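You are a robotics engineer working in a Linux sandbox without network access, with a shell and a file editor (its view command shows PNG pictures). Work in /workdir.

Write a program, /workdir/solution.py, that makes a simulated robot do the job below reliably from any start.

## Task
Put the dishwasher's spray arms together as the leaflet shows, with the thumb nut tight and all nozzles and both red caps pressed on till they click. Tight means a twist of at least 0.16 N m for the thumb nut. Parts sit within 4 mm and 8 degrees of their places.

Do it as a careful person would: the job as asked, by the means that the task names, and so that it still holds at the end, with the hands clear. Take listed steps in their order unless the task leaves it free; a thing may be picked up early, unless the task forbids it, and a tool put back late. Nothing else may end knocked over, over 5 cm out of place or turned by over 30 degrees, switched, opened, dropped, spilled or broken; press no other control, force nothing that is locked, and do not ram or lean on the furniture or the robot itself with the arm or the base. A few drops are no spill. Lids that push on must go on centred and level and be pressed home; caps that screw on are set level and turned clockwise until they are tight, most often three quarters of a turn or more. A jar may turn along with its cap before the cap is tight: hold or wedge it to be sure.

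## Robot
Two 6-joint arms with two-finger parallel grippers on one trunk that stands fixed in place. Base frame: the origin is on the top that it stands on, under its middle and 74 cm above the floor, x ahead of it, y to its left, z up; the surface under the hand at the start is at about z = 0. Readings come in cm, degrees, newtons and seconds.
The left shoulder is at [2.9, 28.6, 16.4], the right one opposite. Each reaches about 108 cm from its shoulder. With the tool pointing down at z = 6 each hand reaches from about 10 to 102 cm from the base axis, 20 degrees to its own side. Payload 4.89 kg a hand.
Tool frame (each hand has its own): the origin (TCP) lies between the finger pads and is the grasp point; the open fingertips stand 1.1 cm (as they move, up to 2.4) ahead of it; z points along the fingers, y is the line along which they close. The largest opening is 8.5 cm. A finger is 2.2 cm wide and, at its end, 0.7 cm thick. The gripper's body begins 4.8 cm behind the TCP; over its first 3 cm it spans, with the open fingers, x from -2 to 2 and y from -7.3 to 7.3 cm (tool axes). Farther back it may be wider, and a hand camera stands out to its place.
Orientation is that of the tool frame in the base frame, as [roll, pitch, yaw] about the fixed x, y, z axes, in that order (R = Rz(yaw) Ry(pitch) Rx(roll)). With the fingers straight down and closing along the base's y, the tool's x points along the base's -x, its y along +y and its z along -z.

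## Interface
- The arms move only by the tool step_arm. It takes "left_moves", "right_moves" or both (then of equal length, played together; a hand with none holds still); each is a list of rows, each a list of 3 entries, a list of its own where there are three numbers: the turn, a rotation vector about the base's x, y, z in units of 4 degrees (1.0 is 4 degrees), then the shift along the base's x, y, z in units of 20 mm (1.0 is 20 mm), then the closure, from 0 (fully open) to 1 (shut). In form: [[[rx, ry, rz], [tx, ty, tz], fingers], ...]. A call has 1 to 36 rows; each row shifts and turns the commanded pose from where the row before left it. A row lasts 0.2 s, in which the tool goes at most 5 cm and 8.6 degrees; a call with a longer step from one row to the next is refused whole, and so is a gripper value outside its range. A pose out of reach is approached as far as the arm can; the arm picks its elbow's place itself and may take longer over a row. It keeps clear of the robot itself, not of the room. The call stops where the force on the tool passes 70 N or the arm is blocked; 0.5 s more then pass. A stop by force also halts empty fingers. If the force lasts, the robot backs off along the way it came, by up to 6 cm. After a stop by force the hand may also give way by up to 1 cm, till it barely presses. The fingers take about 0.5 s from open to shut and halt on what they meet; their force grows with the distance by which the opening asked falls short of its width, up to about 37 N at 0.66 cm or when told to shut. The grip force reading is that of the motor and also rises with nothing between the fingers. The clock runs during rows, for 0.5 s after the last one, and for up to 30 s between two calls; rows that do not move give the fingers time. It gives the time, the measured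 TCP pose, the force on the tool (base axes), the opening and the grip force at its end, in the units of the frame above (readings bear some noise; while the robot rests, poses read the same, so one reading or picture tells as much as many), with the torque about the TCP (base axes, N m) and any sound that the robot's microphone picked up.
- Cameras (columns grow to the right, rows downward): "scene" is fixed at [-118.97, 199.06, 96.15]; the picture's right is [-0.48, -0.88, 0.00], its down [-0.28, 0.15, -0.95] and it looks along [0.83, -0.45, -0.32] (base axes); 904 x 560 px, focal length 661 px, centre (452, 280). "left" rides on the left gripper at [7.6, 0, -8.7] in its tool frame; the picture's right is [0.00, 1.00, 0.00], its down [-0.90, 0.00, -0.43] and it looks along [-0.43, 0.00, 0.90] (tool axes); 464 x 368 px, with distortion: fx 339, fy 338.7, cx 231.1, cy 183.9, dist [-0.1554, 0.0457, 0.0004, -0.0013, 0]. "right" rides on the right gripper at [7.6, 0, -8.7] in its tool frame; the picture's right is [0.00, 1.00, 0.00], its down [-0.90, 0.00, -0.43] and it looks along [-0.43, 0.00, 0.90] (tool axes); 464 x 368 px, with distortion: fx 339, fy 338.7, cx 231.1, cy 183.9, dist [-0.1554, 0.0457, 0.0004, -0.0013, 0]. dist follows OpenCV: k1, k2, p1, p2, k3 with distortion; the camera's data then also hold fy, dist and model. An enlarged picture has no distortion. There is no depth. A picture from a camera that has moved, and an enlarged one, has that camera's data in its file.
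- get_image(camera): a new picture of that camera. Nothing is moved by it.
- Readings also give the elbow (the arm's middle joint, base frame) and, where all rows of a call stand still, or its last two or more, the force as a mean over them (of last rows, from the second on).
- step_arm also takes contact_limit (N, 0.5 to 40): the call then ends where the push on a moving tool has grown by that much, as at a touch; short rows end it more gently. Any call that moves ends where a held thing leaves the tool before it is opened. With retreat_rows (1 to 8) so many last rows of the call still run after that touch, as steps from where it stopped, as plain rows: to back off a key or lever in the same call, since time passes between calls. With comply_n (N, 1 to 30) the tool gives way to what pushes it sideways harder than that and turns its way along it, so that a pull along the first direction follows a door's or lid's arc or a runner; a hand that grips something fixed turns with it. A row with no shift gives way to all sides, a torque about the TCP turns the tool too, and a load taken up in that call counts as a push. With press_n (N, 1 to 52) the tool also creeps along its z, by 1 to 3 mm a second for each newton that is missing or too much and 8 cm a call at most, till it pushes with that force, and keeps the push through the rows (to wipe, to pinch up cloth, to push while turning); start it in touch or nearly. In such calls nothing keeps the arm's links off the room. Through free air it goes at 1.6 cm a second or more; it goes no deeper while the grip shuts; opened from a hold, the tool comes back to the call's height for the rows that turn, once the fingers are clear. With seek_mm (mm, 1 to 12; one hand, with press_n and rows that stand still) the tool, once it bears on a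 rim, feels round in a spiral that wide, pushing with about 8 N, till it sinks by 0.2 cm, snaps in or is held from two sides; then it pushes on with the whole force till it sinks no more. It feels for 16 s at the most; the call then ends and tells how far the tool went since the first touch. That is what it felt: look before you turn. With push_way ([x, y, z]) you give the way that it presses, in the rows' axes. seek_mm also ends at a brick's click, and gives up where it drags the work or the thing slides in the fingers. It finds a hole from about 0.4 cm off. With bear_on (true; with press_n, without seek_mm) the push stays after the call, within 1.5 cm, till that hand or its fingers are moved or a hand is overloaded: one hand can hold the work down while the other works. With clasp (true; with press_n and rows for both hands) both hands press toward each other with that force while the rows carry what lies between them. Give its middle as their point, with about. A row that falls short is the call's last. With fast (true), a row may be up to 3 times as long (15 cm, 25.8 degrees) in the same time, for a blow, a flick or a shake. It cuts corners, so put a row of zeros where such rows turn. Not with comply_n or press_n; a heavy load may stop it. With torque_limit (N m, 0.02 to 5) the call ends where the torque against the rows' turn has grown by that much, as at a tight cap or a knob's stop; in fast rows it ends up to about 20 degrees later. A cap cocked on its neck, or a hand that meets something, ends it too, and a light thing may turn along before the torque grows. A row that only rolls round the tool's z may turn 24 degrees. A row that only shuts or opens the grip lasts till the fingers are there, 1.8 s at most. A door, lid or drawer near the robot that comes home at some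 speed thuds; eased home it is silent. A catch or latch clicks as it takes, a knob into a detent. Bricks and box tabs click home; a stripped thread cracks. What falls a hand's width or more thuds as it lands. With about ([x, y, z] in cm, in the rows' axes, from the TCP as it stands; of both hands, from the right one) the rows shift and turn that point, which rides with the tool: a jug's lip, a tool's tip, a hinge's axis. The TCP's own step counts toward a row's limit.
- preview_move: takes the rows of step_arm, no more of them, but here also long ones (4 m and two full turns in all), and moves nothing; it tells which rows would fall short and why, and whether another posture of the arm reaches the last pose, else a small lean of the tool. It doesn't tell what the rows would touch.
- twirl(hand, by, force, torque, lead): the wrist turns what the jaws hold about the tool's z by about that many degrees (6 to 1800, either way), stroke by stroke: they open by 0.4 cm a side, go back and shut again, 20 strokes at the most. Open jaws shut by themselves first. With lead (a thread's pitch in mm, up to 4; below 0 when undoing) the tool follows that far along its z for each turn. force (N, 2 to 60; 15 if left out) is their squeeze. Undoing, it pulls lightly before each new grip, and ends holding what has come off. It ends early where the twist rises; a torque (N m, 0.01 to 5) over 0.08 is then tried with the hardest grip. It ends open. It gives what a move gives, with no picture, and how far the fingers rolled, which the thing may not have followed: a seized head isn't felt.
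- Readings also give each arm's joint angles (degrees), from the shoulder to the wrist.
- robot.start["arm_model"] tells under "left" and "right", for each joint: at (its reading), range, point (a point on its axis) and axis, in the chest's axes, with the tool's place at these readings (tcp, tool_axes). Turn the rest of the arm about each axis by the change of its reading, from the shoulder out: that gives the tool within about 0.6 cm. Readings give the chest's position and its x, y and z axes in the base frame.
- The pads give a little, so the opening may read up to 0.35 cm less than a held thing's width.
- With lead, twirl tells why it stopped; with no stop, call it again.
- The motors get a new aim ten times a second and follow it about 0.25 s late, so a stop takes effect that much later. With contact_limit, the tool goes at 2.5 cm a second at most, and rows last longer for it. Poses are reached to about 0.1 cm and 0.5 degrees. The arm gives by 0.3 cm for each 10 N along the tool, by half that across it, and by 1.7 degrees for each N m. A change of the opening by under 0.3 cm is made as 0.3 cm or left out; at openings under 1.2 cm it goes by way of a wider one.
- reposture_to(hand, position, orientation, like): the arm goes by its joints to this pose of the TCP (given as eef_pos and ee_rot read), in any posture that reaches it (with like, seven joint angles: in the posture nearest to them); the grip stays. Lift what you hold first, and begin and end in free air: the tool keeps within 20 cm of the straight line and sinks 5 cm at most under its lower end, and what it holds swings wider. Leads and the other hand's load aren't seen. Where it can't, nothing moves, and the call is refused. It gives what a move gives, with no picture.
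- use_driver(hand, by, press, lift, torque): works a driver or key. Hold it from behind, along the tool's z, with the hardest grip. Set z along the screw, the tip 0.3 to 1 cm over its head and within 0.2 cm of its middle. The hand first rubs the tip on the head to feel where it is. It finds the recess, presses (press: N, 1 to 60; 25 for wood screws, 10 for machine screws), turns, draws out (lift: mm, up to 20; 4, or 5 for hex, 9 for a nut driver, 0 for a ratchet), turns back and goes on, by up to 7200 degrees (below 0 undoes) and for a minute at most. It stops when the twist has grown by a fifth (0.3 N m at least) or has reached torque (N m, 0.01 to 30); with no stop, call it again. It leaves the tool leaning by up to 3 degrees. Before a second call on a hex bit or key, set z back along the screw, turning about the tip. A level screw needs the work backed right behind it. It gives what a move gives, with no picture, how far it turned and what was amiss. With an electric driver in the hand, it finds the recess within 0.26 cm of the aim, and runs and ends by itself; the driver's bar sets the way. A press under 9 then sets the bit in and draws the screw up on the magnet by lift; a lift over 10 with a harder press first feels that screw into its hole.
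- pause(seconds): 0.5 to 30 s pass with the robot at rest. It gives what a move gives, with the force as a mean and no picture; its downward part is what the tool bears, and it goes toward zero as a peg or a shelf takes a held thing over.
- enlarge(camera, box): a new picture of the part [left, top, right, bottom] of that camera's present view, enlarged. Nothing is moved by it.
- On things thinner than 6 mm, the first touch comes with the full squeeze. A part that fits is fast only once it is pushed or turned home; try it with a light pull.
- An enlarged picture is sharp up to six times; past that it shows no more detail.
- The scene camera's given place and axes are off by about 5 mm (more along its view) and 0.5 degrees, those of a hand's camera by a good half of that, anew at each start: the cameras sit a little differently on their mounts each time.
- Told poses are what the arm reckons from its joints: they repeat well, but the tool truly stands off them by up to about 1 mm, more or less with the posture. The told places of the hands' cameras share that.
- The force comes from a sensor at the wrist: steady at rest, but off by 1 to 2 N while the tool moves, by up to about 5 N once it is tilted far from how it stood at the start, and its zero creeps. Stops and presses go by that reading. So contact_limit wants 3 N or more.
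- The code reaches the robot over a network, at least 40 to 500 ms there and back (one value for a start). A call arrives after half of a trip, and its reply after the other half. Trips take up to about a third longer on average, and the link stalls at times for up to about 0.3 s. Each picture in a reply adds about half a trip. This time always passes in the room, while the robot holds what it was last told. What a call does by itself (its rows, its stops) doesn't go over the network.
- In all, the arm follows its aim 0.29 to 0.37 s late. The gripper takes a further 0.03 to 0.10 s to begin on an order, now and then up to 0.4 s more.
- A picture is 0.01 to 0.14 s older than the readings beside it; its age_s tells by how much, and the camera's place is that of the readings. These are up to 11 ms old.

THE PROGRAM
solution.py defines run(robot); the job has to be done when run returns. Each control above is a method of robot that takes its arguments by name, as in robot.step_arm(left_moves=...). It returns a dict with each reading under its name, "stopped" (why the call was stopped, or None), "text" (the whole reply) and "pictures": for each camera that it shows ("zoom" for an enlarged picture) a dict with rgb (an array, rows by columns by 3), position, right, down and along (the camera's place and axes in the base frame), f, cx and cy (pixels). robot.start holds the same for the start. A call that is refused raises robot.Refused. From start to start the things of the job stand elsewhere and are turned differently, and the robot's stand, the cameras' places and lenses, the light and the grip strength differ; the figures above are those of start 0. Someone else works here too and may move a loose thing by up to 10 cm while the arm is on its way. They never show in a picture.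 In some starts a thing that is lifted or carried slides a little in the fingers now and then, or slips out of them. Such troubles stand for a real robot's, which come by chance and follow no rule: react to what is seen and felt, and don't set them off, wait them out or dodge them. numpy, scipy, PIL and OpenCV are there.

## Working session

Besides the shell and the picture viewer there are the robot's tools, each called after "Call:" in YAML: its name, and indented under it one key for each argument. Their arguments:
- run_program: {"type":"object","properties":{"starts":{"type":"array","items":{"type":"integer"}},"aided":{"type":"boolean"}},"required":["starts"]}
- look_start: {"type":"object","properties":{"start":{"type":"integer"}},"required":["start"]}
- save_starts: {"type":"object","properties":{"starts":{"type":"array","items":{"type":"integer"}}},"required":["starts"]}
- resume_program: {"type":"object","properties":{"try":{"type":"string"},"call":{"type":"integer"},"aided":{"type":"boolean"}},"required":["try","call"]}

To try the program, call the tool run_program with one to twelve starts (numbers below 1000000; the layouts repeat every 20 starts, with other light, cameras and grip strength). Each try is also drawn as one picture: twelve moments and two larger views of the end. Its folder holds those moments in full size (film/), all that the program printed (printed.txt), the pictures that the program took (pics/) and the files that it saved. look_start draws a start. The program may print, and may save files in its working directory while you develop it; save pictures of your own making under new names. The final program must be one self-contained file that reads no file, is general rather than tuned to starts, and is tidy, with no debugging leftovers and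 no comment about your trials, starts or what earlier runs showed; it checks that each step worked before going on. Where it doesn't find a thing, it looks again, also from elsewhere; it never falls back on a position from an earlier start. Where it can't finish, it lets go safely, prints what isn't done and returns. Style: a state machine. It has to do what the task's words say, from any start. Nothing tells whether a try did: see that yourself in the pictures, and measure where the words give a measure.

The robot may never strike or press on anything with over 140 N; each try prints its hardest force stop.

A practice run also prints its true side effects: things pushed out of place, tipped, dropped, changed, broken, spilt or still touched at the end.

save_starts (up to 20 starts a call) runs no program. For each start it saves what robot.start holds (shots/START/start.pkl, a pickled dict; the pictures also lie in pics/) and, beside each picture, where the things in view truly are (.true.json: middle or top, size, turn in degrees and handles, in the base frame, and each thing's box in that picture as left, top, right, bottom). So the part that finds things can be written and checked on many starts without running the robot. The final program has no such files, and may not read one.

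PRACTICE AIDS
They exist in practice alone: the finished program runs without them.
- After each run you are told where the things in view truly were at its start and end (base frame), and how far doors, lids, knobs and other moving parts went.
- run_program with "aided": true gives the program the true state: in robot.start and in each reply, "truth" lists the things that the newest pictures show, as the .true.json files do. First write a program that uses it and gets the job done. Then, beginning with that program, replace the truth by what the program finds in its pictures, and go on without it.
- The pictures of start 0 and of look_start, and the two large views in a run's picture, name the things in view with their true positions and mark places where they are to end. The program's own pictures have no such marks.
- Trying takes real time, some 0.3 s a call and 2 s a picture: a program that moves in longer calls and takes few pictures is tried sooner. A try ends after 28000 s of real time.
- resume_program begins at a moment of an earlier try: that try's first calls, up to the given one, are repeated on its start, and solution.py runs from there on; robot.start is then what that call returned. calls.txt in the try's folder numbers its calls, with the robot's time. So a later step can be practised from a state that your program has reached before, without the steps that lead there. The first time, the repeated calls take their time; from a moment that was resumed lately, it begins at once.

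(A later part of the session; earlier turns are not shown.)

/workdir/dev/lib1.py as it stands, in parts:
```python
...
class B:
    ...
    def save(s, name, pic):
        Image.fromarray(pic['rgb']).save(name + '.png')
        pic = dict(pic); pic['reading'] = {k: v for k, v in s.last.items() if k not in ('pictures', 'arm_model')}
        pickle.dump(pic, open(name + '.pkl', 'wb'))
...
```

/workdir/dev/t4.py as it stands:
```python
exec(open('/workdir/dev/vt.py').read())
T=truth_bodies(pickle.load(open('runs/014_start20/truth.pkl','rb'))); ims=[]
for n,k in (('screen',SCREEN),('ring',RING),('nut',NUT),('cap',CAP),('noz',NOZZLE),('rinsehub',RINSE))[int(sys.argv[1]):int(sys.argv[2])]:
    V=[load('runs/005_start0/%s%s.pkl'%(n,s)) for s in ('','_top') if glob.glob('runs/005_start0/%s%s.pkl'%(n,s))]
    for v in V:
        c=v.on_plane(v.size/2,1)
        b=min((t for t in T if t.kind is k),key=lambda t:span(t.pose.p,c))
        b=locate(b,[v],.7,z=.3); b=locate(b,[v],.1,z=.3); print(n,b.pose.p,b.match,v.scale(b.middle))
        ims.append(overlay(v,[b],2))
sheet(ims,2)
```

Call:
run_program:
  starts: [40,41,42,43]
  aided: true

```text
start 40: the program ran to its end; ended at 198 s after 119 calls; force stops 0; side effects: none; picture: runs/015_start40/film.png
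truly, at the start (base frame, cm): spindle foot middle [27.0, 2.9, 4.6], turned -150.0 degrees; filter screen middle [44.1, 40.4, 1.1], turned -89.0 degrees; bearing ring middle [33.1, 42.6, 0.9], turned -89.0 degrees; wash arm middle [37.4, 28.2, 1.7], turned 1.0 degrees; rinse arm middle [37.5, -26.5, 1.7], turned -90.0 degrees; thumb nut middle [47.5, -38.0, 1.2], turned 0.0 degrees; rinse nozzle middle [39.4, -34.0, 1.3], turned 0.0 degrees; rinse nozzle middle [39.4, -41.5, 1.3], turned 0.0 degrees; wash arm leaflet middle [64.5, 0.0, 13.3], turned -90.0 degrees; right wash arm tray middle [37.5, -34.5, 0.7], turned -90.0 degrees; left wash arm tray middle [37.2, 35.7, 0.7], turned -89.0 degrees
truly, at the end (base frame, cm): spindle foot middle [27.0, 2.9, 4.6], turned -150.0 degrees; filter screen middle [27.0, 2.8, 1.9], turned -91.0 degrees; bearing ring middle [27.0, 2.8, 3.5], turned -89.0 degrees; wash arm middle [27.0, 2.9, 5.3], turned 0.0 degrees; rinse arm middle [27.0, 2.8, 7.1], turned 0.0 degrees; thumb nut middle [27.0, 2.9, 9.0], turned -1.0 degrees; flushing cap middle [26.1, 43.0, 1.1], turned 1.0 degrees; flushing cap middle [26.2, 36.0, 1.1], turned 1.0 degrees; left wash arm tray middle [37.2, 35.7, 0.7], turned -89.0 degrees; wash arm leaflet middle [64.5, 0.0, 13.3], turned -90.0 degrees; right wash arm tray middle [37.5, -34.5, 0.7], turned -90.0 degrees
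filter screen: it slipped out of the fingers

start 41: the program ran to its end; ended at 222 s after 143 calls; force stops 0; side effects: none; picture: runs/015_start41/film.png
truly, at the start (base frame, cm): spindle foot middle [35.6, -15.9, 4.6], turned -175.0 degrees; filter screen middle [38.9, 30.8, 1.1], turned -93.0 degrees; wash arm middle [31.4, 19.2, 1.7], turned -3.0 degrees; rinse arm middle [32.5, -36.5, 1.7], turned -90.0 degrees; red staff t-shirt middle [13.8, -73.7, 4.4], its own corners (two of the hem, then the upper outer ends) [[12.9, -64.3, 0.5], [15.7, -74.7, 0.2], [0.8, -65.6, 1.2], [19.7, -66.7, 0.1]], the middle of its top edge [10.5, -84.8, 0.5], 12% lying open; wash arm leaflet middle [59.5, -10.0, 13.3], turned -90.0 degrees
truly, at the end (base frame, cm): spindle foot middle [35.5, -15.9, 4.6], turned -174.0 degrees; filter screen middle [35.5, -15.9, 1.9], turned -91.0 degrees; bearing ring middle [35.5, -15.9, 3.5], turned -92.0 degrees; wash arm middle [35.5, -15.9, 5.3], turned 1.0 degrees; rinse arm middle [35.5, -15.9, 7.1], turned 1.0 degrees; thumb nut middle [35.4, -15.9, 9.0], turned 0.0 degrees; flushing cap middle [21.1, 34.7, 1.1], turned -3.0 degrees; flushing cap middle [20.8, 27.7, 1.1], turned -3.0 degrees; wash arm leaflet middle [59.5, -10.0, 13.3], turned -90.0 degrees; left wash arm tray middle [31.7, 26.7, 0.7], turned -93.0 degrees; right wash arm tray middle [32.5, -44.5, 0.7], turned -90.0 degrees
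filter screen: it is not where it was
thumb nut: it did not go down the spindle
thumb nut: it did not go down the spindle
thumb nut: it did not go down the spindle
thumb nut: it did not go down the spindle

start 42: the program ran to its end; ended at 202 s after 110 calls; force stops 0; side effects: none; picture: runs/015_start42/film.png
truly, at the start (base frame, cm): spindle foot middle [27.5, -15.4, 4.6], turned 162.0 degrees; filter screen middle [44.3, 35.4, 1.1], turned -91.0 degrees; bearing ring middle [33.4, 38.1, 0.9], turned -91.0 degrees; wash arm middle [37.0, 23.5, 1.7], turned -1.0 degrees; rinse arm middle [37.5, -31.5, 1.7], turned -90.0 degrees; thumb nut middle [47.5, -43.0, 1.2], turned 0.0 degrees; flushing cap middle [26.4, 38.8, 1.1], turned -1.0 degrees; wash arm leaflet middle [64.5, -5.0, 13.3], turned -90.0 degrees; right wash arm tray middle [37.5, -39.5, 0.7], turned -90.0 degrees; left wash arm tray middle [37.2, 31.0, 0.7], turned -91.0 degrees
truly, at the end (base frame, cm): spindle foot middle [27.5, -15.4, 4.6], turned 162.0 degrees; filter screen middle [27.6, -15.4, 1.9], turned -90.0 degrees; bearing ring middle [27.6, -15.4, 3.5], turned -90.0 degrees; wash arm middle [27.6, -15.4, 5.3], turned 0.0 degrees; rinse arm middle [27.6, -15.4, 7.1], turned 0.0 degrees; thumb nut middle [27.5, -15.4, 9.0], turned 0.0 degrees; flushing cap middle [26.4, 38.8, 1.1], turned -1.0 degrees; flushing cap middle [26.2, 31.8, 1.1], turned -1.0 degrees; left wash arm tray middle [37.2, 31.0, 0.7], turned -91.0 degrees; right wash arm tray middle [37.5, -39.5, 0.7], turned -90.0 degrees; wash arm leaflet middle [64.5, -5.0, 13.3], turned -90.0 degrees

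start 43: the program ran to its end; ended at 176 s after 119 calls; force stops 0; side effects: none; picture: runs/015_start43/film.png
truly, at the start (base frame, cm): spindle foot middle [21.5, -3.4, 4.6], turned -20.0 degrees; filter screen middle [40.7, 32.4, 1.1], turned -92.0 degrees; bearing ring middle [29.8, 35.3, 0.9], turned -92.0 degrees; wash arm middle [33.3, 20.7, 1.7], turned -2.0 degrees; rinse arm middle [32.5, -36.5, 1.7], turned -90.0 degrees; thumb nut middle [42.5, -48.0, 1.2], turned 0.0 degrees; rinse nozzle middle [22.0, -44.0, 1.3], turned 0.0 degrees; rinse nozzle middle [22.0, -51.5, 1.3], turned 0.0 degrees; rinse nozzle middle [28.2, -44.0, 1.3], turned 0.0 degrees; rinse nozzle middle [28.2, -51.5, 1.3], turned 0.0 degrees; rinse nozzle middle [34.4, -44.0, 1.3], turned 0.0 degrees; rinse nozzle middle [34.4, -51.5, 1.3], turned 0.0 degrees; flushing cap middle [22.9, 36.1, 1.1], turned -2.0 degrees; flushing cap middle [22.6, 29.1, 1.1], turned -2.0 degrees; wash arm leaflet middle [57.9, -8.6, 13.3], turned -92.0 degrees; right wash arm tray middle [32.5, -44.5, 0.7], turned -90.0 degrees
truly, at the end (base frame, cm): spindle foot middle [21.5, -3.6, 4.6], turned -21.0 degrees; filter screen middle [21.4, -3.6, 1.9], turned -92.0 degrees; bearing ring middle [21.4, -3.6, 3.5], turned -92.0 degrees; wash arm middle [21.5, -3.6, 5.3], turned -1.0 degrees; rinse arm middle [21.5, -3.6, 7.1], turned -1.0 degrees; thumb nut middle [21.5, -3.6, 9.0], turned 45.0 degrees; rinse nozzle middle [22.0, -44.0, 1.3], turned 0.0 degrees; rinse nozzle middle [22.0, -51.5, 1.3], turned 0.0 degrees; rinse nozzle middle [28.2, -44.0, 1.3], turned 0.0 degrees; rinse nozzle middle [28.2, -51.5, 1.3], turned 0.0 degrees; rinse nozzle middle [34.4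, -44.0, 1.3], turned 0.0 degrees; rinse nozzle middle [34.4, -51.5, 1.3], turned 0.0 degrees; flushing cap middle [22.9, 36.1, 1.1], turned -2.0 degrees; flushing cap middle [22.6, 29.1, 1.1], turned -2.0 degrees; left wash arm tray middle [33.6, 28.2, 0.7], turned -92.0 degrees; wash arm leaflet middle [57.9, -8.6, 13.3], turned -92.0 degrees
thumb nut: it did not go down the spindle
thumb nut: it did not go down the spindle
```

```bash
cd /workdir && cut -c1-200 runs/015_start41/log.txt
```

```text
== SURVEY filter screen left call 0 t 0.0 cpu 0
  #1 4.2  l [39.16 37.01 32.97] [ 0.2 25.2  0.1] F[-0.7  0.1  0.5] g8.52 r [ 39.05 -37.2   32.87] [ 0.  25.4 -0. ] F[-0.3 -0.4  0.8] g8.52  
    sight 2 red cap [([20.7, 27.7], 0.92), ([21.0, 34.7], 0.9)]
    sight 3 nozzle [([21.4, -51.8], 0.54), ([27.6, -44.3], 0.54), ([21.4, -44.3], 0.51), ([33.8, -51.8], 0.51), ([27.6, -51.8], 0.5), ([33.8, -44.2], 0.49)]
    sight 3 thumb nut [([41.9, -48.3], 0.83)]
    sight 2 bearing ring [([28.0, 33.9], 0.93)]
    sight 2 wash arm [([31.4, 19.1], 0.69)]
    sight 2 filter screen [([39.0, 30.9], 0.5)]
    sight 3 rinse arm [([31.9, -37.0], 0.49)]
  #4 14.6  l [26.31 24.32 19.68] [69.9  0.  -0.1] F[0.5 0.2 0.5] g8.52 r [ 28.21 -51.68  19.71] [69.8  0.   0. ] F[ 0.2  0.1 -0.2] g8.52  
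  #7 18.0  l [24.89 29.21 15.11] [-0.2  0.   0. ] F[ 0.3 -0.4  1. ] g8.52 r [ 26.74 -46.81  15.12] [ 0.  -0.3 -0. ] F[ 0.3 -0.2  0.5] g8.52  
  #10 21.4  l [26.02 34.26 19.71] [-70.   -0.1   0. ] F[ 0.2 -0.9  0.1] g8.52 r [ 27.95 -41.79  19.61] [-70.1  -0.1   0.2] F[-0.3 -0.8 -0.2] g8.52  
    mount [-0.11 -0.01  0.3   0.01  0.05  0.21] [('red ', [20.79, 27.7], 0.75), ('red ', [21.12, 34.69], 0.77), ('bear', [28.07, 33.86], 0.74), ('wash', [31.36, 19.22], 0.66), ('filt', [38.96, 30.84],
    mount [ 0.12  0.39  0.03 -0.17  0.28 -0.25] [('nozz', [22.06, -51.47], 0.71), ('nozz', [28.18, -43.98], 0.71), ('nozz', [22.02, -44.01], 0.73), ('nozz', [34.4, -51.42], 0.7), ('nozz', [28.23, -51.
== FIND_FOOT filter screen left call 12 t 21.4 cpu 10
  #13 28.3  l [34.98 42.05 23.97] [-0.   0.  -0.1] F[-0.5  0.3  0.3] g8.52  
  #14 32.5  r [38.03 -2.18 32.81] [-0.2 25.6  0.1] F[-1.7 -0.3  0.8] g8.52  
    sight 15 assembly [([35.7, -15.9], 0.68), ([39.2, 30.2], 0.51)]
  #16 35.2  r [ 30.16 -19.2   34.94] [29.9  7.9 -0.2] F[-0.4  0.4 -0.2] g8.52  
    fit [17] assembly [ 35.63 -15.81   0.  ] yaw 0.0 tilt 0.0 moved [-0.03 -0.02  0.  ] m 0.72 err [ 0.03  0.09 -0.05] tilt 0
  #18 38.3  r [ 30.05 -12.78  34.95] [-30.1   8.   -0.1] F[ 0.2 -0.6  0.3] g8.52  
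    fit [19] assembly [ 35.68 -15.87   0.  ] yaw 0.0 tilt 0.0 moved [-0.02  0.    0.  ] m 0.71 err [ 0.08  0.03 -0.05] tilt 0
    fit [17, 19] assembly [ 35.64 -15.82   0.  ] yaw 0.0 tilt 0.0 moved [-0.04  0.05  0.  ] m 0.69 err [ 0.04  0.08 -0.05] tilt 0
== PICK filter screen left call 19 t 38.3 cpu 11
  #20 42.0  r [ 34.9  -41.98  23.97] [-0.2 -0.1 -0.1] F[ 0.5 -0.4 -0.1] g8.52  
  #22 44.9  l [38.85 30.89  7.06] [-0.   0.  -0.1] F[-0.5  0.1  1.3] g5.64  
    fit [23] filter screen [37.9  29.68  0.4 ] yaw 0.0 tilt 0.0 moved [ 0.07 -0.08  0.  ] m 0.09 err [2.9  2.78 0.  ] tilt 0
!! filter screen: it is not where it was
== FIND_PART filter screen left call 23 t 44.9 cpu 11
  #24 48.6  l [42.22 30.8  32.97] [ 0.  25.6 -0. ] F[-1.2  0.3  0. ] g5.64  
    sight 25 filter screen [([35.0, 26.9], 0.55)]
  #26 51.3  l [29.67 23.78 31.6 ] [30.   7.8 -0.1] F[ 0.2 -0.1  0.6] g5.64  
    fit [27] filter screen [35.07 26.91  0.4 ] yaw 0.0 tilt 0.0 moved [-0.02 -0.04  0.  ] m 0.70 err [0.07 0.01 0.  ] tilt 0
  #28 54.4  l [29.7 30.  31.6] [-30.2   7.9  -0.3] F[-0.9 -0.5  0.2] g5.64  
    fit [29] filter screen [35.1 26.9  0.4] yaw 0.0 tilt 0.0 moved [ 0.03 -0.01  0.  ] m 0.72 err [0.1 0.  0. ] tilt 0
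    fit [27, 29] filter screen [35.1  26.91  0.34] yaw 0.0 tilt 0.0 moved [-0.    0.01 -0.06] m 0.71 err [ 0.1   0.01 -0.06] tilt 0
== PICK filter screen left call 29 t 54.4 cpu 12
  #31 58.3  l [35.12 26.98  7.02] [ 0.  0. -0.] F[ 0.2 -0.2  0.4] g5.64  
    fit [32] filter screen [35.12 26.92  0.33] yaw 0.0 tilt 0.0 moved [ 0.02  0.01 -0.  ] m 0.70 err [ 0.12  0.02 -0.07] tilt 0
  #33 60.0  l [35.1  26.99  6.24] [ 0.  0. -0.] F[-0.3 -0.1  0.7] g5.64  
  #34 62.7  l [35.14 26.98  2.95] [ 0.  0. -0.] F[0.1 0.3 1.4] g5.64 {'contact_limit': 8} 
  #35 63.9  l [35.15 26.97  2.95] [ 0.  0. -0.] F[ 0.3 -0.1  0.4] g4.08  
  #36 66.2  l [35.09 26.97 13.99] [ 0.  0. -0.] F[ 0.5 -0.1 -1. ] g4.08  
== THREAD_ON filter screen left call 36 t 66.2 cpu 12
  #38 70.2  l [ 40.72 -10.35  14.16] [ 0.   0.  -0.1] F[ 0.4  0.3 -0.5] g4.08  
    fit [39] assembly [ 35.67 -15.84   0.  ] yaw 0.0 tilt 0.0 moved [-0.03 -0.01  0.  ] m 0.58 err [ 0.07  0.06 -0.05] tilt 0
    fit [40] filter screen [ 40.72 -10.28  11.55] yaw 0.0 tilt 0.1 moved [-0.01 -0.01  0.  ] m 0.63 err [ 0.12  0.02 -0.05] tilt 0
  #41 73.2  l [ 35.7  -15.86  12.63] [ 0.  0. -0.] F[ 0.   0.1 -0.3] g4.08  
  #42 78.3  l [ 35.72 -15.89   4.47] [ 0.  0. -0.] F[-0.2 -0.3 -0.6] g4.08 {'contact_limit': 12} 
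  #43 79.5  l [ 35.73 -15.91   4.59] [ 0.  0. -0.] F[ 0.2 -0.6 -0.4] g4.08  
  #44 80.8  l [ 35.73 -15.91   4.59] [ 0.  0. -0.] F[-0.1 -0.8  0.6] g5.24  
== CHECK filter screen left call 44 t 80.8 cpu 12
  #45 82.9  l [ 33.2  -15.81  13.6 ] [ 0.  -0.1 -0. ] F[ 0.5 -0.1  0.1] g5.24  
    fit [46] assembly [ 35.69 -15.86   0.  ] yaw 0.0 tilt 0.0 moved [0.02 0.03 0.  ] m 0.68 err [ 0.09  0.04 -0.05] tilt 0
    fit [46] filter screen [ 35.7  -15.85   1.11] yaw 0.0 tilt 0.0 moved [ 0.01  0.01 -0.1 ] m 0.70 err [ 0.1   0.05 -0.09] tilt 0
!! filter screen: done
== PICK bearing ring left call 46 t 82.9 cpu 13
  #47 preview left hand would fall short: row 6 (row 6: the arm would meet the robot's body; short by 1.4 cm and 0.0 degrees; no clear posture reaches the last pose
  #49 87.9  l [28.49 33.83  7.17] [-0.2 11.9  0.1] F[-1.2  0.4  0.5] g4.44  
    fit [50] bearing ring [28.1  33.9   0.39] yaw 0.0 tilt 0.0 moved [-0.02  0.   -0.01] m 0.84 err [-0.    0.1  -0.01] tilt 0
  #51 89.7  l [28.53 33.88  6.37] [-0.2 11.9  0.1] F[-0.1 -0.1  0.5] g4.44  
  #52 92.3  l [28.57 33.9   3.16] [ 0.3 12.   0.1] F[-0.9  0.4  0.8] g4.44 {'contact_limit': 8} 
  #53 93.6  l [28.56 33.9   3.17] [ 0.3 12.   0.1] F[-0.8  0.3  0.8] g2.92  
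  #54 95.8  l [28.54 33.87 13.97] [ 0.4 12.   0.1] F[-0.8 -0.1 -0.3] g2.92  
== THREAD_ON bearing ring left call 54 t 95.8 cpu 13
  #56 100.7  l [ 39.19 -15.9   14.41] [ 0.3 12.  -0. ] F[-0.6  0.6 -0.2] g2.92  
    fit [57] assembly [ 35.67 -15.84   0.  ] yaw 0.0 tilt 0.0 moved [ 0.03 -0.04  0.  ] m 0.66 err [ 0.07  0.06 -0.05] tilt 0
    fit [58] bearing ring [ 38.74 -15.84  11.63] yaw 0.0 tilt 0.2 moved [-0.    0.01 -0.01] m 0.68 err [0.04 0.06 0.03] tilt 0
  #59 103.3  l [ 36.16 -15.91  12.84] [-0.2 12.   0.1] F[-0.5 -0.1  0.6] g2.92  
  #60 107.8  l [ 36.2  -15.94   5.76] [-0.2 12.   0.1] F[-1.4  0.4  2.8] g2.92 {'contact_limit': 12} 
  #61 109.0  l [ 36.2  -15.94   5.76] [-0.2 12.   0.1] F[-0.6 -0.2  0.6] g2.92  
  #62 110.3  l [ 36.2  -15.94   5.76] [-0.2 12.   0.1] F[-0.6 -0.2  0.2] g4.00  
== CHECK bearing ring left call 62 t 110.3 cpu 13
  #63 112.3  l [ 33.19 -15.86  13.76] [-0.1 -0.1 -0.1] F[0.3 0.1 0.5] g4.00  
    fit [64] assembly [ 35.67 -15.85   0.  ] yaw 0.0 tilt 0.0 moved [ 0.   -0.01  0.  ] m 0.64 err [ 0.07  0.05 -0.05] tilt 0
    fit [64] bearing ring [ 35.67 -15.9    3.01] yaw 0.0 tilt 0.0 moved [-0.    0.01 -0.05] m 0.81 err [-0.03 -0.    0.01] tilt 0
!! bearing ring: done
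== PICK wash arm left call 64 t 112.3 cpu 13
  #66 116.4  l [31.37 19.24  6.95] [-2.4  0.1 -0.2] F[-0.3 -0.3  0.6] g5.40  
    fit [67] wash arm [31.43 19.2   0.37] yaw 177.4 tilt 0.0 moved [ 0.07 -0.02 -0.03] m 0.64 err [ 0.03  0.   -0.  ] tilt 0
  #68 118.2  l [31.49 19.23  6.14] [-2.4  0.1 -0.2] F[ 0.  -0.5  0.6] g5.40  
  #69 120.6  l [31.51 19.23  2.92] [-2.8  0.  -0. ] F[0.8 0.2 1.2] g5.40 {'contact_limit': 8} 
  #70 121.9  l [31.52 19.22  2.93] [-2.8 -0.1 -0. ] F[0.2 0.1 1.6] g3.88  
  #71 124.1  l [31.49 19.23 14.  ] [-2.8 -0.1 -0. ] F[ 0.4  0.5 -1. ] g3.88  
== THREAD_ON wash arm left call 71 t 124.1 cpu 14
  #73 127.8  l [ 38.86 -10.82  14.11] [-0.7 -0.2  0.2] F[-0.3  0.6 -0.5] g3.88  
    fit [74] assembly [ 35.67 -15.81   0.  ] yaw 0.0 tilt 0.0 moved [-0.    0.04  0.  ] m 0.65 err [ 0.07  0.09 -0.05] tilt 0
    fit [75] wash arm [ 38.8  -10.75  11.52] yaw 179.4 tilt 0.6 moved [ 0.06 -0.03 -0.04] m 0.63 err [-0.01  0.04 -0.06] tilt 0
  #76 130.8  l [ 35.87 -15.89  12.66] [-0.3  0.4  0.1] F[-0.4  0.3 -0.1] g3.88  
  #77 134.9  l [ 35.82 -15.88   6.55] [-0.3  0.4  0.2] F[-1.3  0.4  3.5] g3.88 {'contact_limit': 12} 
  #78 136.2  l [ 35.82 -15.88   6.56] [-0.3  0.4  0.2] F[-0.4  0.3  1.3] g3.88  
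  #79 137.4  l [ 35.82 -15.88   6.55] [-0.3  0.4  0.2] F[ 0.1 -0.2  0.7] g5.00  
== CHECK wash arm left call 79 t 137.4 cpu 14
  #80 139.2  l [ 33.23 -15.76  13.57] [-0.3  0.  -0.3] F[0.5 0.3 0.1] g5.00  
    fit [81] assembly [ 35.7  -15.84   0.  ] yaw 0.0 tilt 0.0 moved [-0.05 -0.03  0.  ] m 0.63 err [ 0.1   0.06 -0.05] tilt 0
    fit [81] wash arm [ 35.69 -15.82   3.96] yaw -0.1 tilt 0.0 moved [-0.01  0.01  0.03] m 0.64 err [-0.01  0.08 -0.02] tilt 0
!! wash arm: done
== PICK rinse arm right call 81 t 139.2 cpu 14
  #82 144.4  l [34.99 41.98 23.94] [-0.3 -0.1 -0.1] F[-0.2 -0.8  0.1] g5.00  
  #84 147.0  r [ 32.31 -36.5    7.4 ] [ 0.3 -0.1 -0.1] F[ 0.4 -0.4  0.4] g4.72  
    fit [85] rinse arm [ 32.6  -36.48   0.34] yaw 0.3 tilt 0.0 moved [ 0.14 -0.   -0.06] m 0.62 err [ 0.1   0.02 -0.11] tilt 0
  #86 148.8  r [ 32.55 -36.45   6.46] [ 0.3 -0.1 -0.1] F[0.  0.2 0.7] g4.72  
  #87 151.2  r [ 32.58 -36.48   3.28] [ 0.3 -0.1 -0.1] F[ 0.2 -0.7  0. ] g4.72 {'contact_limit': 8} 
  #88 153.2  r [ 32.57 -36.47   3.3 ] [0.3 0.  0. ] F[ 0.1 -0.1  0.7] g3.20  
  #89 155.4  r [ 32.52 -36.5   13.96] [0.3 0.  0. ] F[-0.4 -0.6 -1.6] g3.20  
== THREAD_ON rinse arm right call 89 t 155.4 cpu 14
  #91 159.2  r [ 30.63 -12.84  14.56] [89.8 -0.2 -0. ] F[ 0.5 -1.2 -1.7] g3.20  
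    fit [92] assembly [ 35.62 -15.82   0.  ] yaw 0.1 tilt 0.0 moved [-0.07  0.02  0.  ] m 0.69 err [ 0.02  0.08 -0.05] tilt 0
    fit [93] rinse arm [ 30.63 -12.84  11.49] yaw 89.9 tilt 0.1 moved [-0.    0.09 -0.11] m 0.67 err [ 0.03  0.06 -0.16] tilt 0
  #94 162.1  r [ 35.65 -15.84  13.18] [90.3 -0.2  0.1] F[ 0.3 -0.4 -1.6] g3.20  
  #95 165.4  r [ 35.63 -15.8    8.93] [90.3 -0.2  0.1] F[-0.4 -0.4  4.6] g3.20 {'contact_limit': 12} 
  #96 166.6  r [ 35.63 -15.8    8.96] [90.3 -0.2  0.1] F[ 0.2 -0.1 -1.3] g3.20  
  #97 167.9  r [ 35.63 -15.8    8.97] [89.8 -0.3  0.1] F[ 0.2 -0.4  0.5] g4.32  
== CHECK rinse arm right call 97 t 167.9 cpu 15
  #98 169.5  r [ 35.61 -18.27  13.62] [89.8 -0.3  0.1] F[0.5 0.1 0.4] g4.32  
    fit [99] assembly [ 35.62 -15.84   0.  ] yaw 0.1 tilt 0.0 moved [-0.    0.05  0.  ] m 0.68 err [ 0.02  0.06 -0.05] tilt 0
    fit [99] rinse arm [ 35.6  -15.83   5.68] yaw 90.4 tilt 0.0 moved [ 0.05  0.02 -0.17] m 0.65 err [-0.1   0.07 -0.17] tilt 0
!! rinse arm: done
== PICK thumb nut right call 99 t 169.5 cpu 15
  #101 174.3  r [ 42.46 -47.98   7.22] [0.  0.1 0.1] F[ 0.1 -0.5  1.2] g4.32  
    fit [102] thumb nut [ 42.54 -47.99   0.35] yaw 0.0 tilt 0.0 moved [ 0.01 -0.01 -0.05] m 0.76 err [ 0.04  0.01 -0.1 ] tilt 0
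  #103 175.9  r [ 42.53 -48.03   6.37] [0.  0.1 0.2] F[ 0.  -0.1  0.7] g4.32  
  #104 178.4  r [ 42.51 -48.05   3.12] [0.  0.1 0.2] F[ 0.2 -0.2  0.5] g4.32 {'contact_limit': 8} 
  #105 179.6  r [ 42.51 -48.04   3.12] [0.  0.1 0.2] F[ 0.  -0.4  0.7] g2.88  
  #106 181.9  r [ 42.49 -48.02  14.  ] [0.  0.1 0.2] F[ 0.4 -0.7 -0.5] g2.88  
== THREAD_ON thumb nut right call 106 t 181.9 cpu 15
  #108 185.5  r [ 38.55 -15.89  14.31] [0.  0.1 0.2] F[-0.1 -1.1 -0.5] g2.88  
    fit [109] assembly [ 35.68 -15.88   0.  ] yaw 0.2 tilt 0.0 moved [0.06 0.03 0.  ] m 0.66 err [ 0.08  0.02 -0.05] tilt 0
    fit [110] thumb nut [ 38.73 -15.89  11.39] yaw -0.0 tilt 1.1 moved [ 0.1  -0.01 -0.15] m 0.72 err [ 0.22  0.01 -0.26] tilt 0
  #111 188.2  r [ 35.55 -15.92  13.02] [-0.   1.5  0.1] F[ 0.1 -0.3  0.4] g2.88  
  #112 190.1  r [ 35.63 -15.9   11.68] [0.  1.2 0.1] F[ 0.3 -0.6 -0.4] g2.88 {'contact_limit': 6} ['stopped in row 6 (right hand): the force on the tool changed by as much as was asked; the commanded 
!! thumb nut: it did not go down the spindle
== THREAD_ON thumb nut right call 112 t 190.1 cpu 15
  #114 191.8  r [ 38.46 -15.93  14.53] [0.  1.2 0.1] F[-0.3 -0.1 -0.9] g2.88  
    fit [115] assembly [ 35.65 -15.89   0.  ] yaw 0.2 tilt 0.0 moved [ 0.04 -0.    0.  ] m 0.63 err [ 0.05  0.01 -0.05] tilt 0
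    fit [116] thumb nut [ 38.56 -15.91  11.59] yaw -0.0 tilt 0.8 moved [ 0.02 -0.   -0.02] m 0.74 err [ 0.15 -0.01 -0.26] tilt 0
  #117 194.3  r [ 35.55 -15.95  13.03] [-0.1  2.1  0.1] F[ 0.2 -0.1 -0.5] g2.88  
  #118 196.2  r [ 35.62 -15.95  11.74] [-0.1  1.8  0.2] F[1.4 1.  0.7] g2.88 {'contact_limit': 6} ['stopped in row 6 (right hand): the force on the tool changed by as much as was asked; the commanded 
!! thumb nut: it did not go down the spindle
== THREAD_ON thumb nut right call 118 t 196.2 cpu 16
  #121 199.0  r [ 37.64 -13.81  14.51] [45.1  2.4 -0.1] F[-0.1 -0.2 -0.6] g2.88  
    fit [122] assembly [ 35.68 -15.87   0.  ] yaw 0.4 tilt 0.0 moved [0.03 0.02 0.  ] m 0.70 err [ 0.08  0.03 -0.05] tilt 0
    fit [123] thumb nut [ 37.65 -13.75  11.58] yaw 45.1 tilt 0.4 moved [ 0.   -0.01  0.01] m 0.64 err [ 0.05  0.15 -0.27] tilt 1
  #124 201.5  r [ 35.58 -15.97  13.04] [45.   2.4 -0.1] F[ 0.  -0.1  0.3] g2.88  
  #125 203.4  r [ 35.66 -15.87  11.68] [45.1  2.4 -0.1] F[-0.1  0.  -0.2] g2.88 {'contact_limit': 6} ['stopped in row 6 (right hand): the force on the tool changed by as much as was asked; the command
!! thumb nut: it did not go down the spindle
== THREAD_ON thumb nut right call 125 t 203.4 cpu 16
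  #128 205.2  r [ 37.76 -13.9   14.53] [45.1  2.1  0.3] F[-0.4 -0.1 -0.5] g2.88  
    fit [129] assembly [ 35.7  -15.86   0.  ] yaw 0.3 tilt 0.0 moved [0.02 0.01 0.  ] m 0.69 err [ 0.1   0.04 -0.05] tilt 0
    fit [130] thumb nut [ 37.8  -13.8   11.62] yaw 45.1 tilt 0.9 moved [ 0.01 -0.    0.02] m 0.66 err [ 0.1   0.09 -0.23] tilt 0
  #131 207.8  r [ 35.63 -15.95  13.02] [45.1  3.1  0. ] F[ 0.3 -0.4  0.1] g2.88  
  #132 209.6  r [ 35.64 -15.9   11.72] [45.1  2.8  0.1] F[1.5 0.9 0. ] g2.88 {'contact_limit': 6} ['stopped in row 6 (right hand): the force on the tool changed by as much as was asked; the commanded 
!! thumb nut: it did not go down the spindle
== THREAD_ON thumb nut right call 132 t 209.6 cpu 16
  #135 212.4  r [ 38.66 -15.93  14.5 ] [0.1 3.  0. ] F[-0.6 -0.5 -0.3] g2.88  
    fit [136] assembly [ 35.61 -15.9    0.  ] yaw 0.2 tilt 0.0 moved [-0.01  0.04  0.  ] m 0.61 err [ 0.01  0.   -0.05] tilt 0
    fit [137] thumb nut [ 38.69 -15.91  11.56] yaw 0.1 tilt 0.2 moved [ 0.01 -0.01 -0.03] m 0.71 err [ 0.19 -0.01 -0.19] tilt 1
  #138 215.2  r [ 35.54 -15.97  13.04] [-0.3  3.1  0. ] F[0.5 0.1 0. ] g2.88  
  #139 217.4  r [ 35.73 -15.91  11.  ] [-0.4  2.6  0.2] F[3.5 3.  0.2] g2.88 {'contact_limit': 6} ['stopped in row 7 (right hand): the force on the tool changed by as much as was asked; the commanded 
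  #140 218.6  r [ 35.54 -15.93  11.03] [0.1 3.3 0.2] F[ 4.7  2.8 -0.9] g2.88  
  #141 220.3  r [ 35.55 -15.93  11.03] [0.  3.4 0.2] F[ 0.  -0.3 -0.2] g4.04  
== CHECK thumb nut right call 141 t 220.3 cpu 17
  #142 221.8  r [ 32.97 -15.99  13.68] [ 0.   0.6 -0.3] F[ 0.5 -0.3  0.2] g4.04  
    fit [143] assembly [ 35.52 -15.88   0.  ] yaw 1.4 tilt 0.0 moved [0.22 0.02 0.  ] m 0.62 err [ 0.02  0.02 -0.05] tilt 0
    fit [143] thumb nut [ 35.52 -15.93   8.16] yaw 1.4 tilt 0.0 moved [0.   0.01 0.05] m 0.78 err [ 0.12 -0.03 -0.09] tilt 0
== TIGHTEN thumb nut right call 143 t 221.8 cpu 17
```

```bash
cd /workdir && python dev/t4.py 2 5 && python -c "
from PIL import Image
i=Image.open('/tmp/m.png'); i.resize((i.width*3//4,i.height*3//4),Image.LANCZOS).save('/tmp/m.png')"
```

```text
nut [ 47.27532664 -37.95395669   0.5714594 ] 0.5967365967365967 96.2205065079267
nut [ 47.66524855 -37.7644207    0.41784528] 0.5284090909090909 96.09494837915852
cap [25.92584072 36.08480843  0.44621272] 0.9331306990881459 96.60760588295051
noz [ 32.95658276 -33.95653311   0.54180259] 0.6973180076628352 106.23862316800955
noz [ 33.34102187 -33.75606505   0.4853396 ] 0.6987179487179487 106.09354471167732
```

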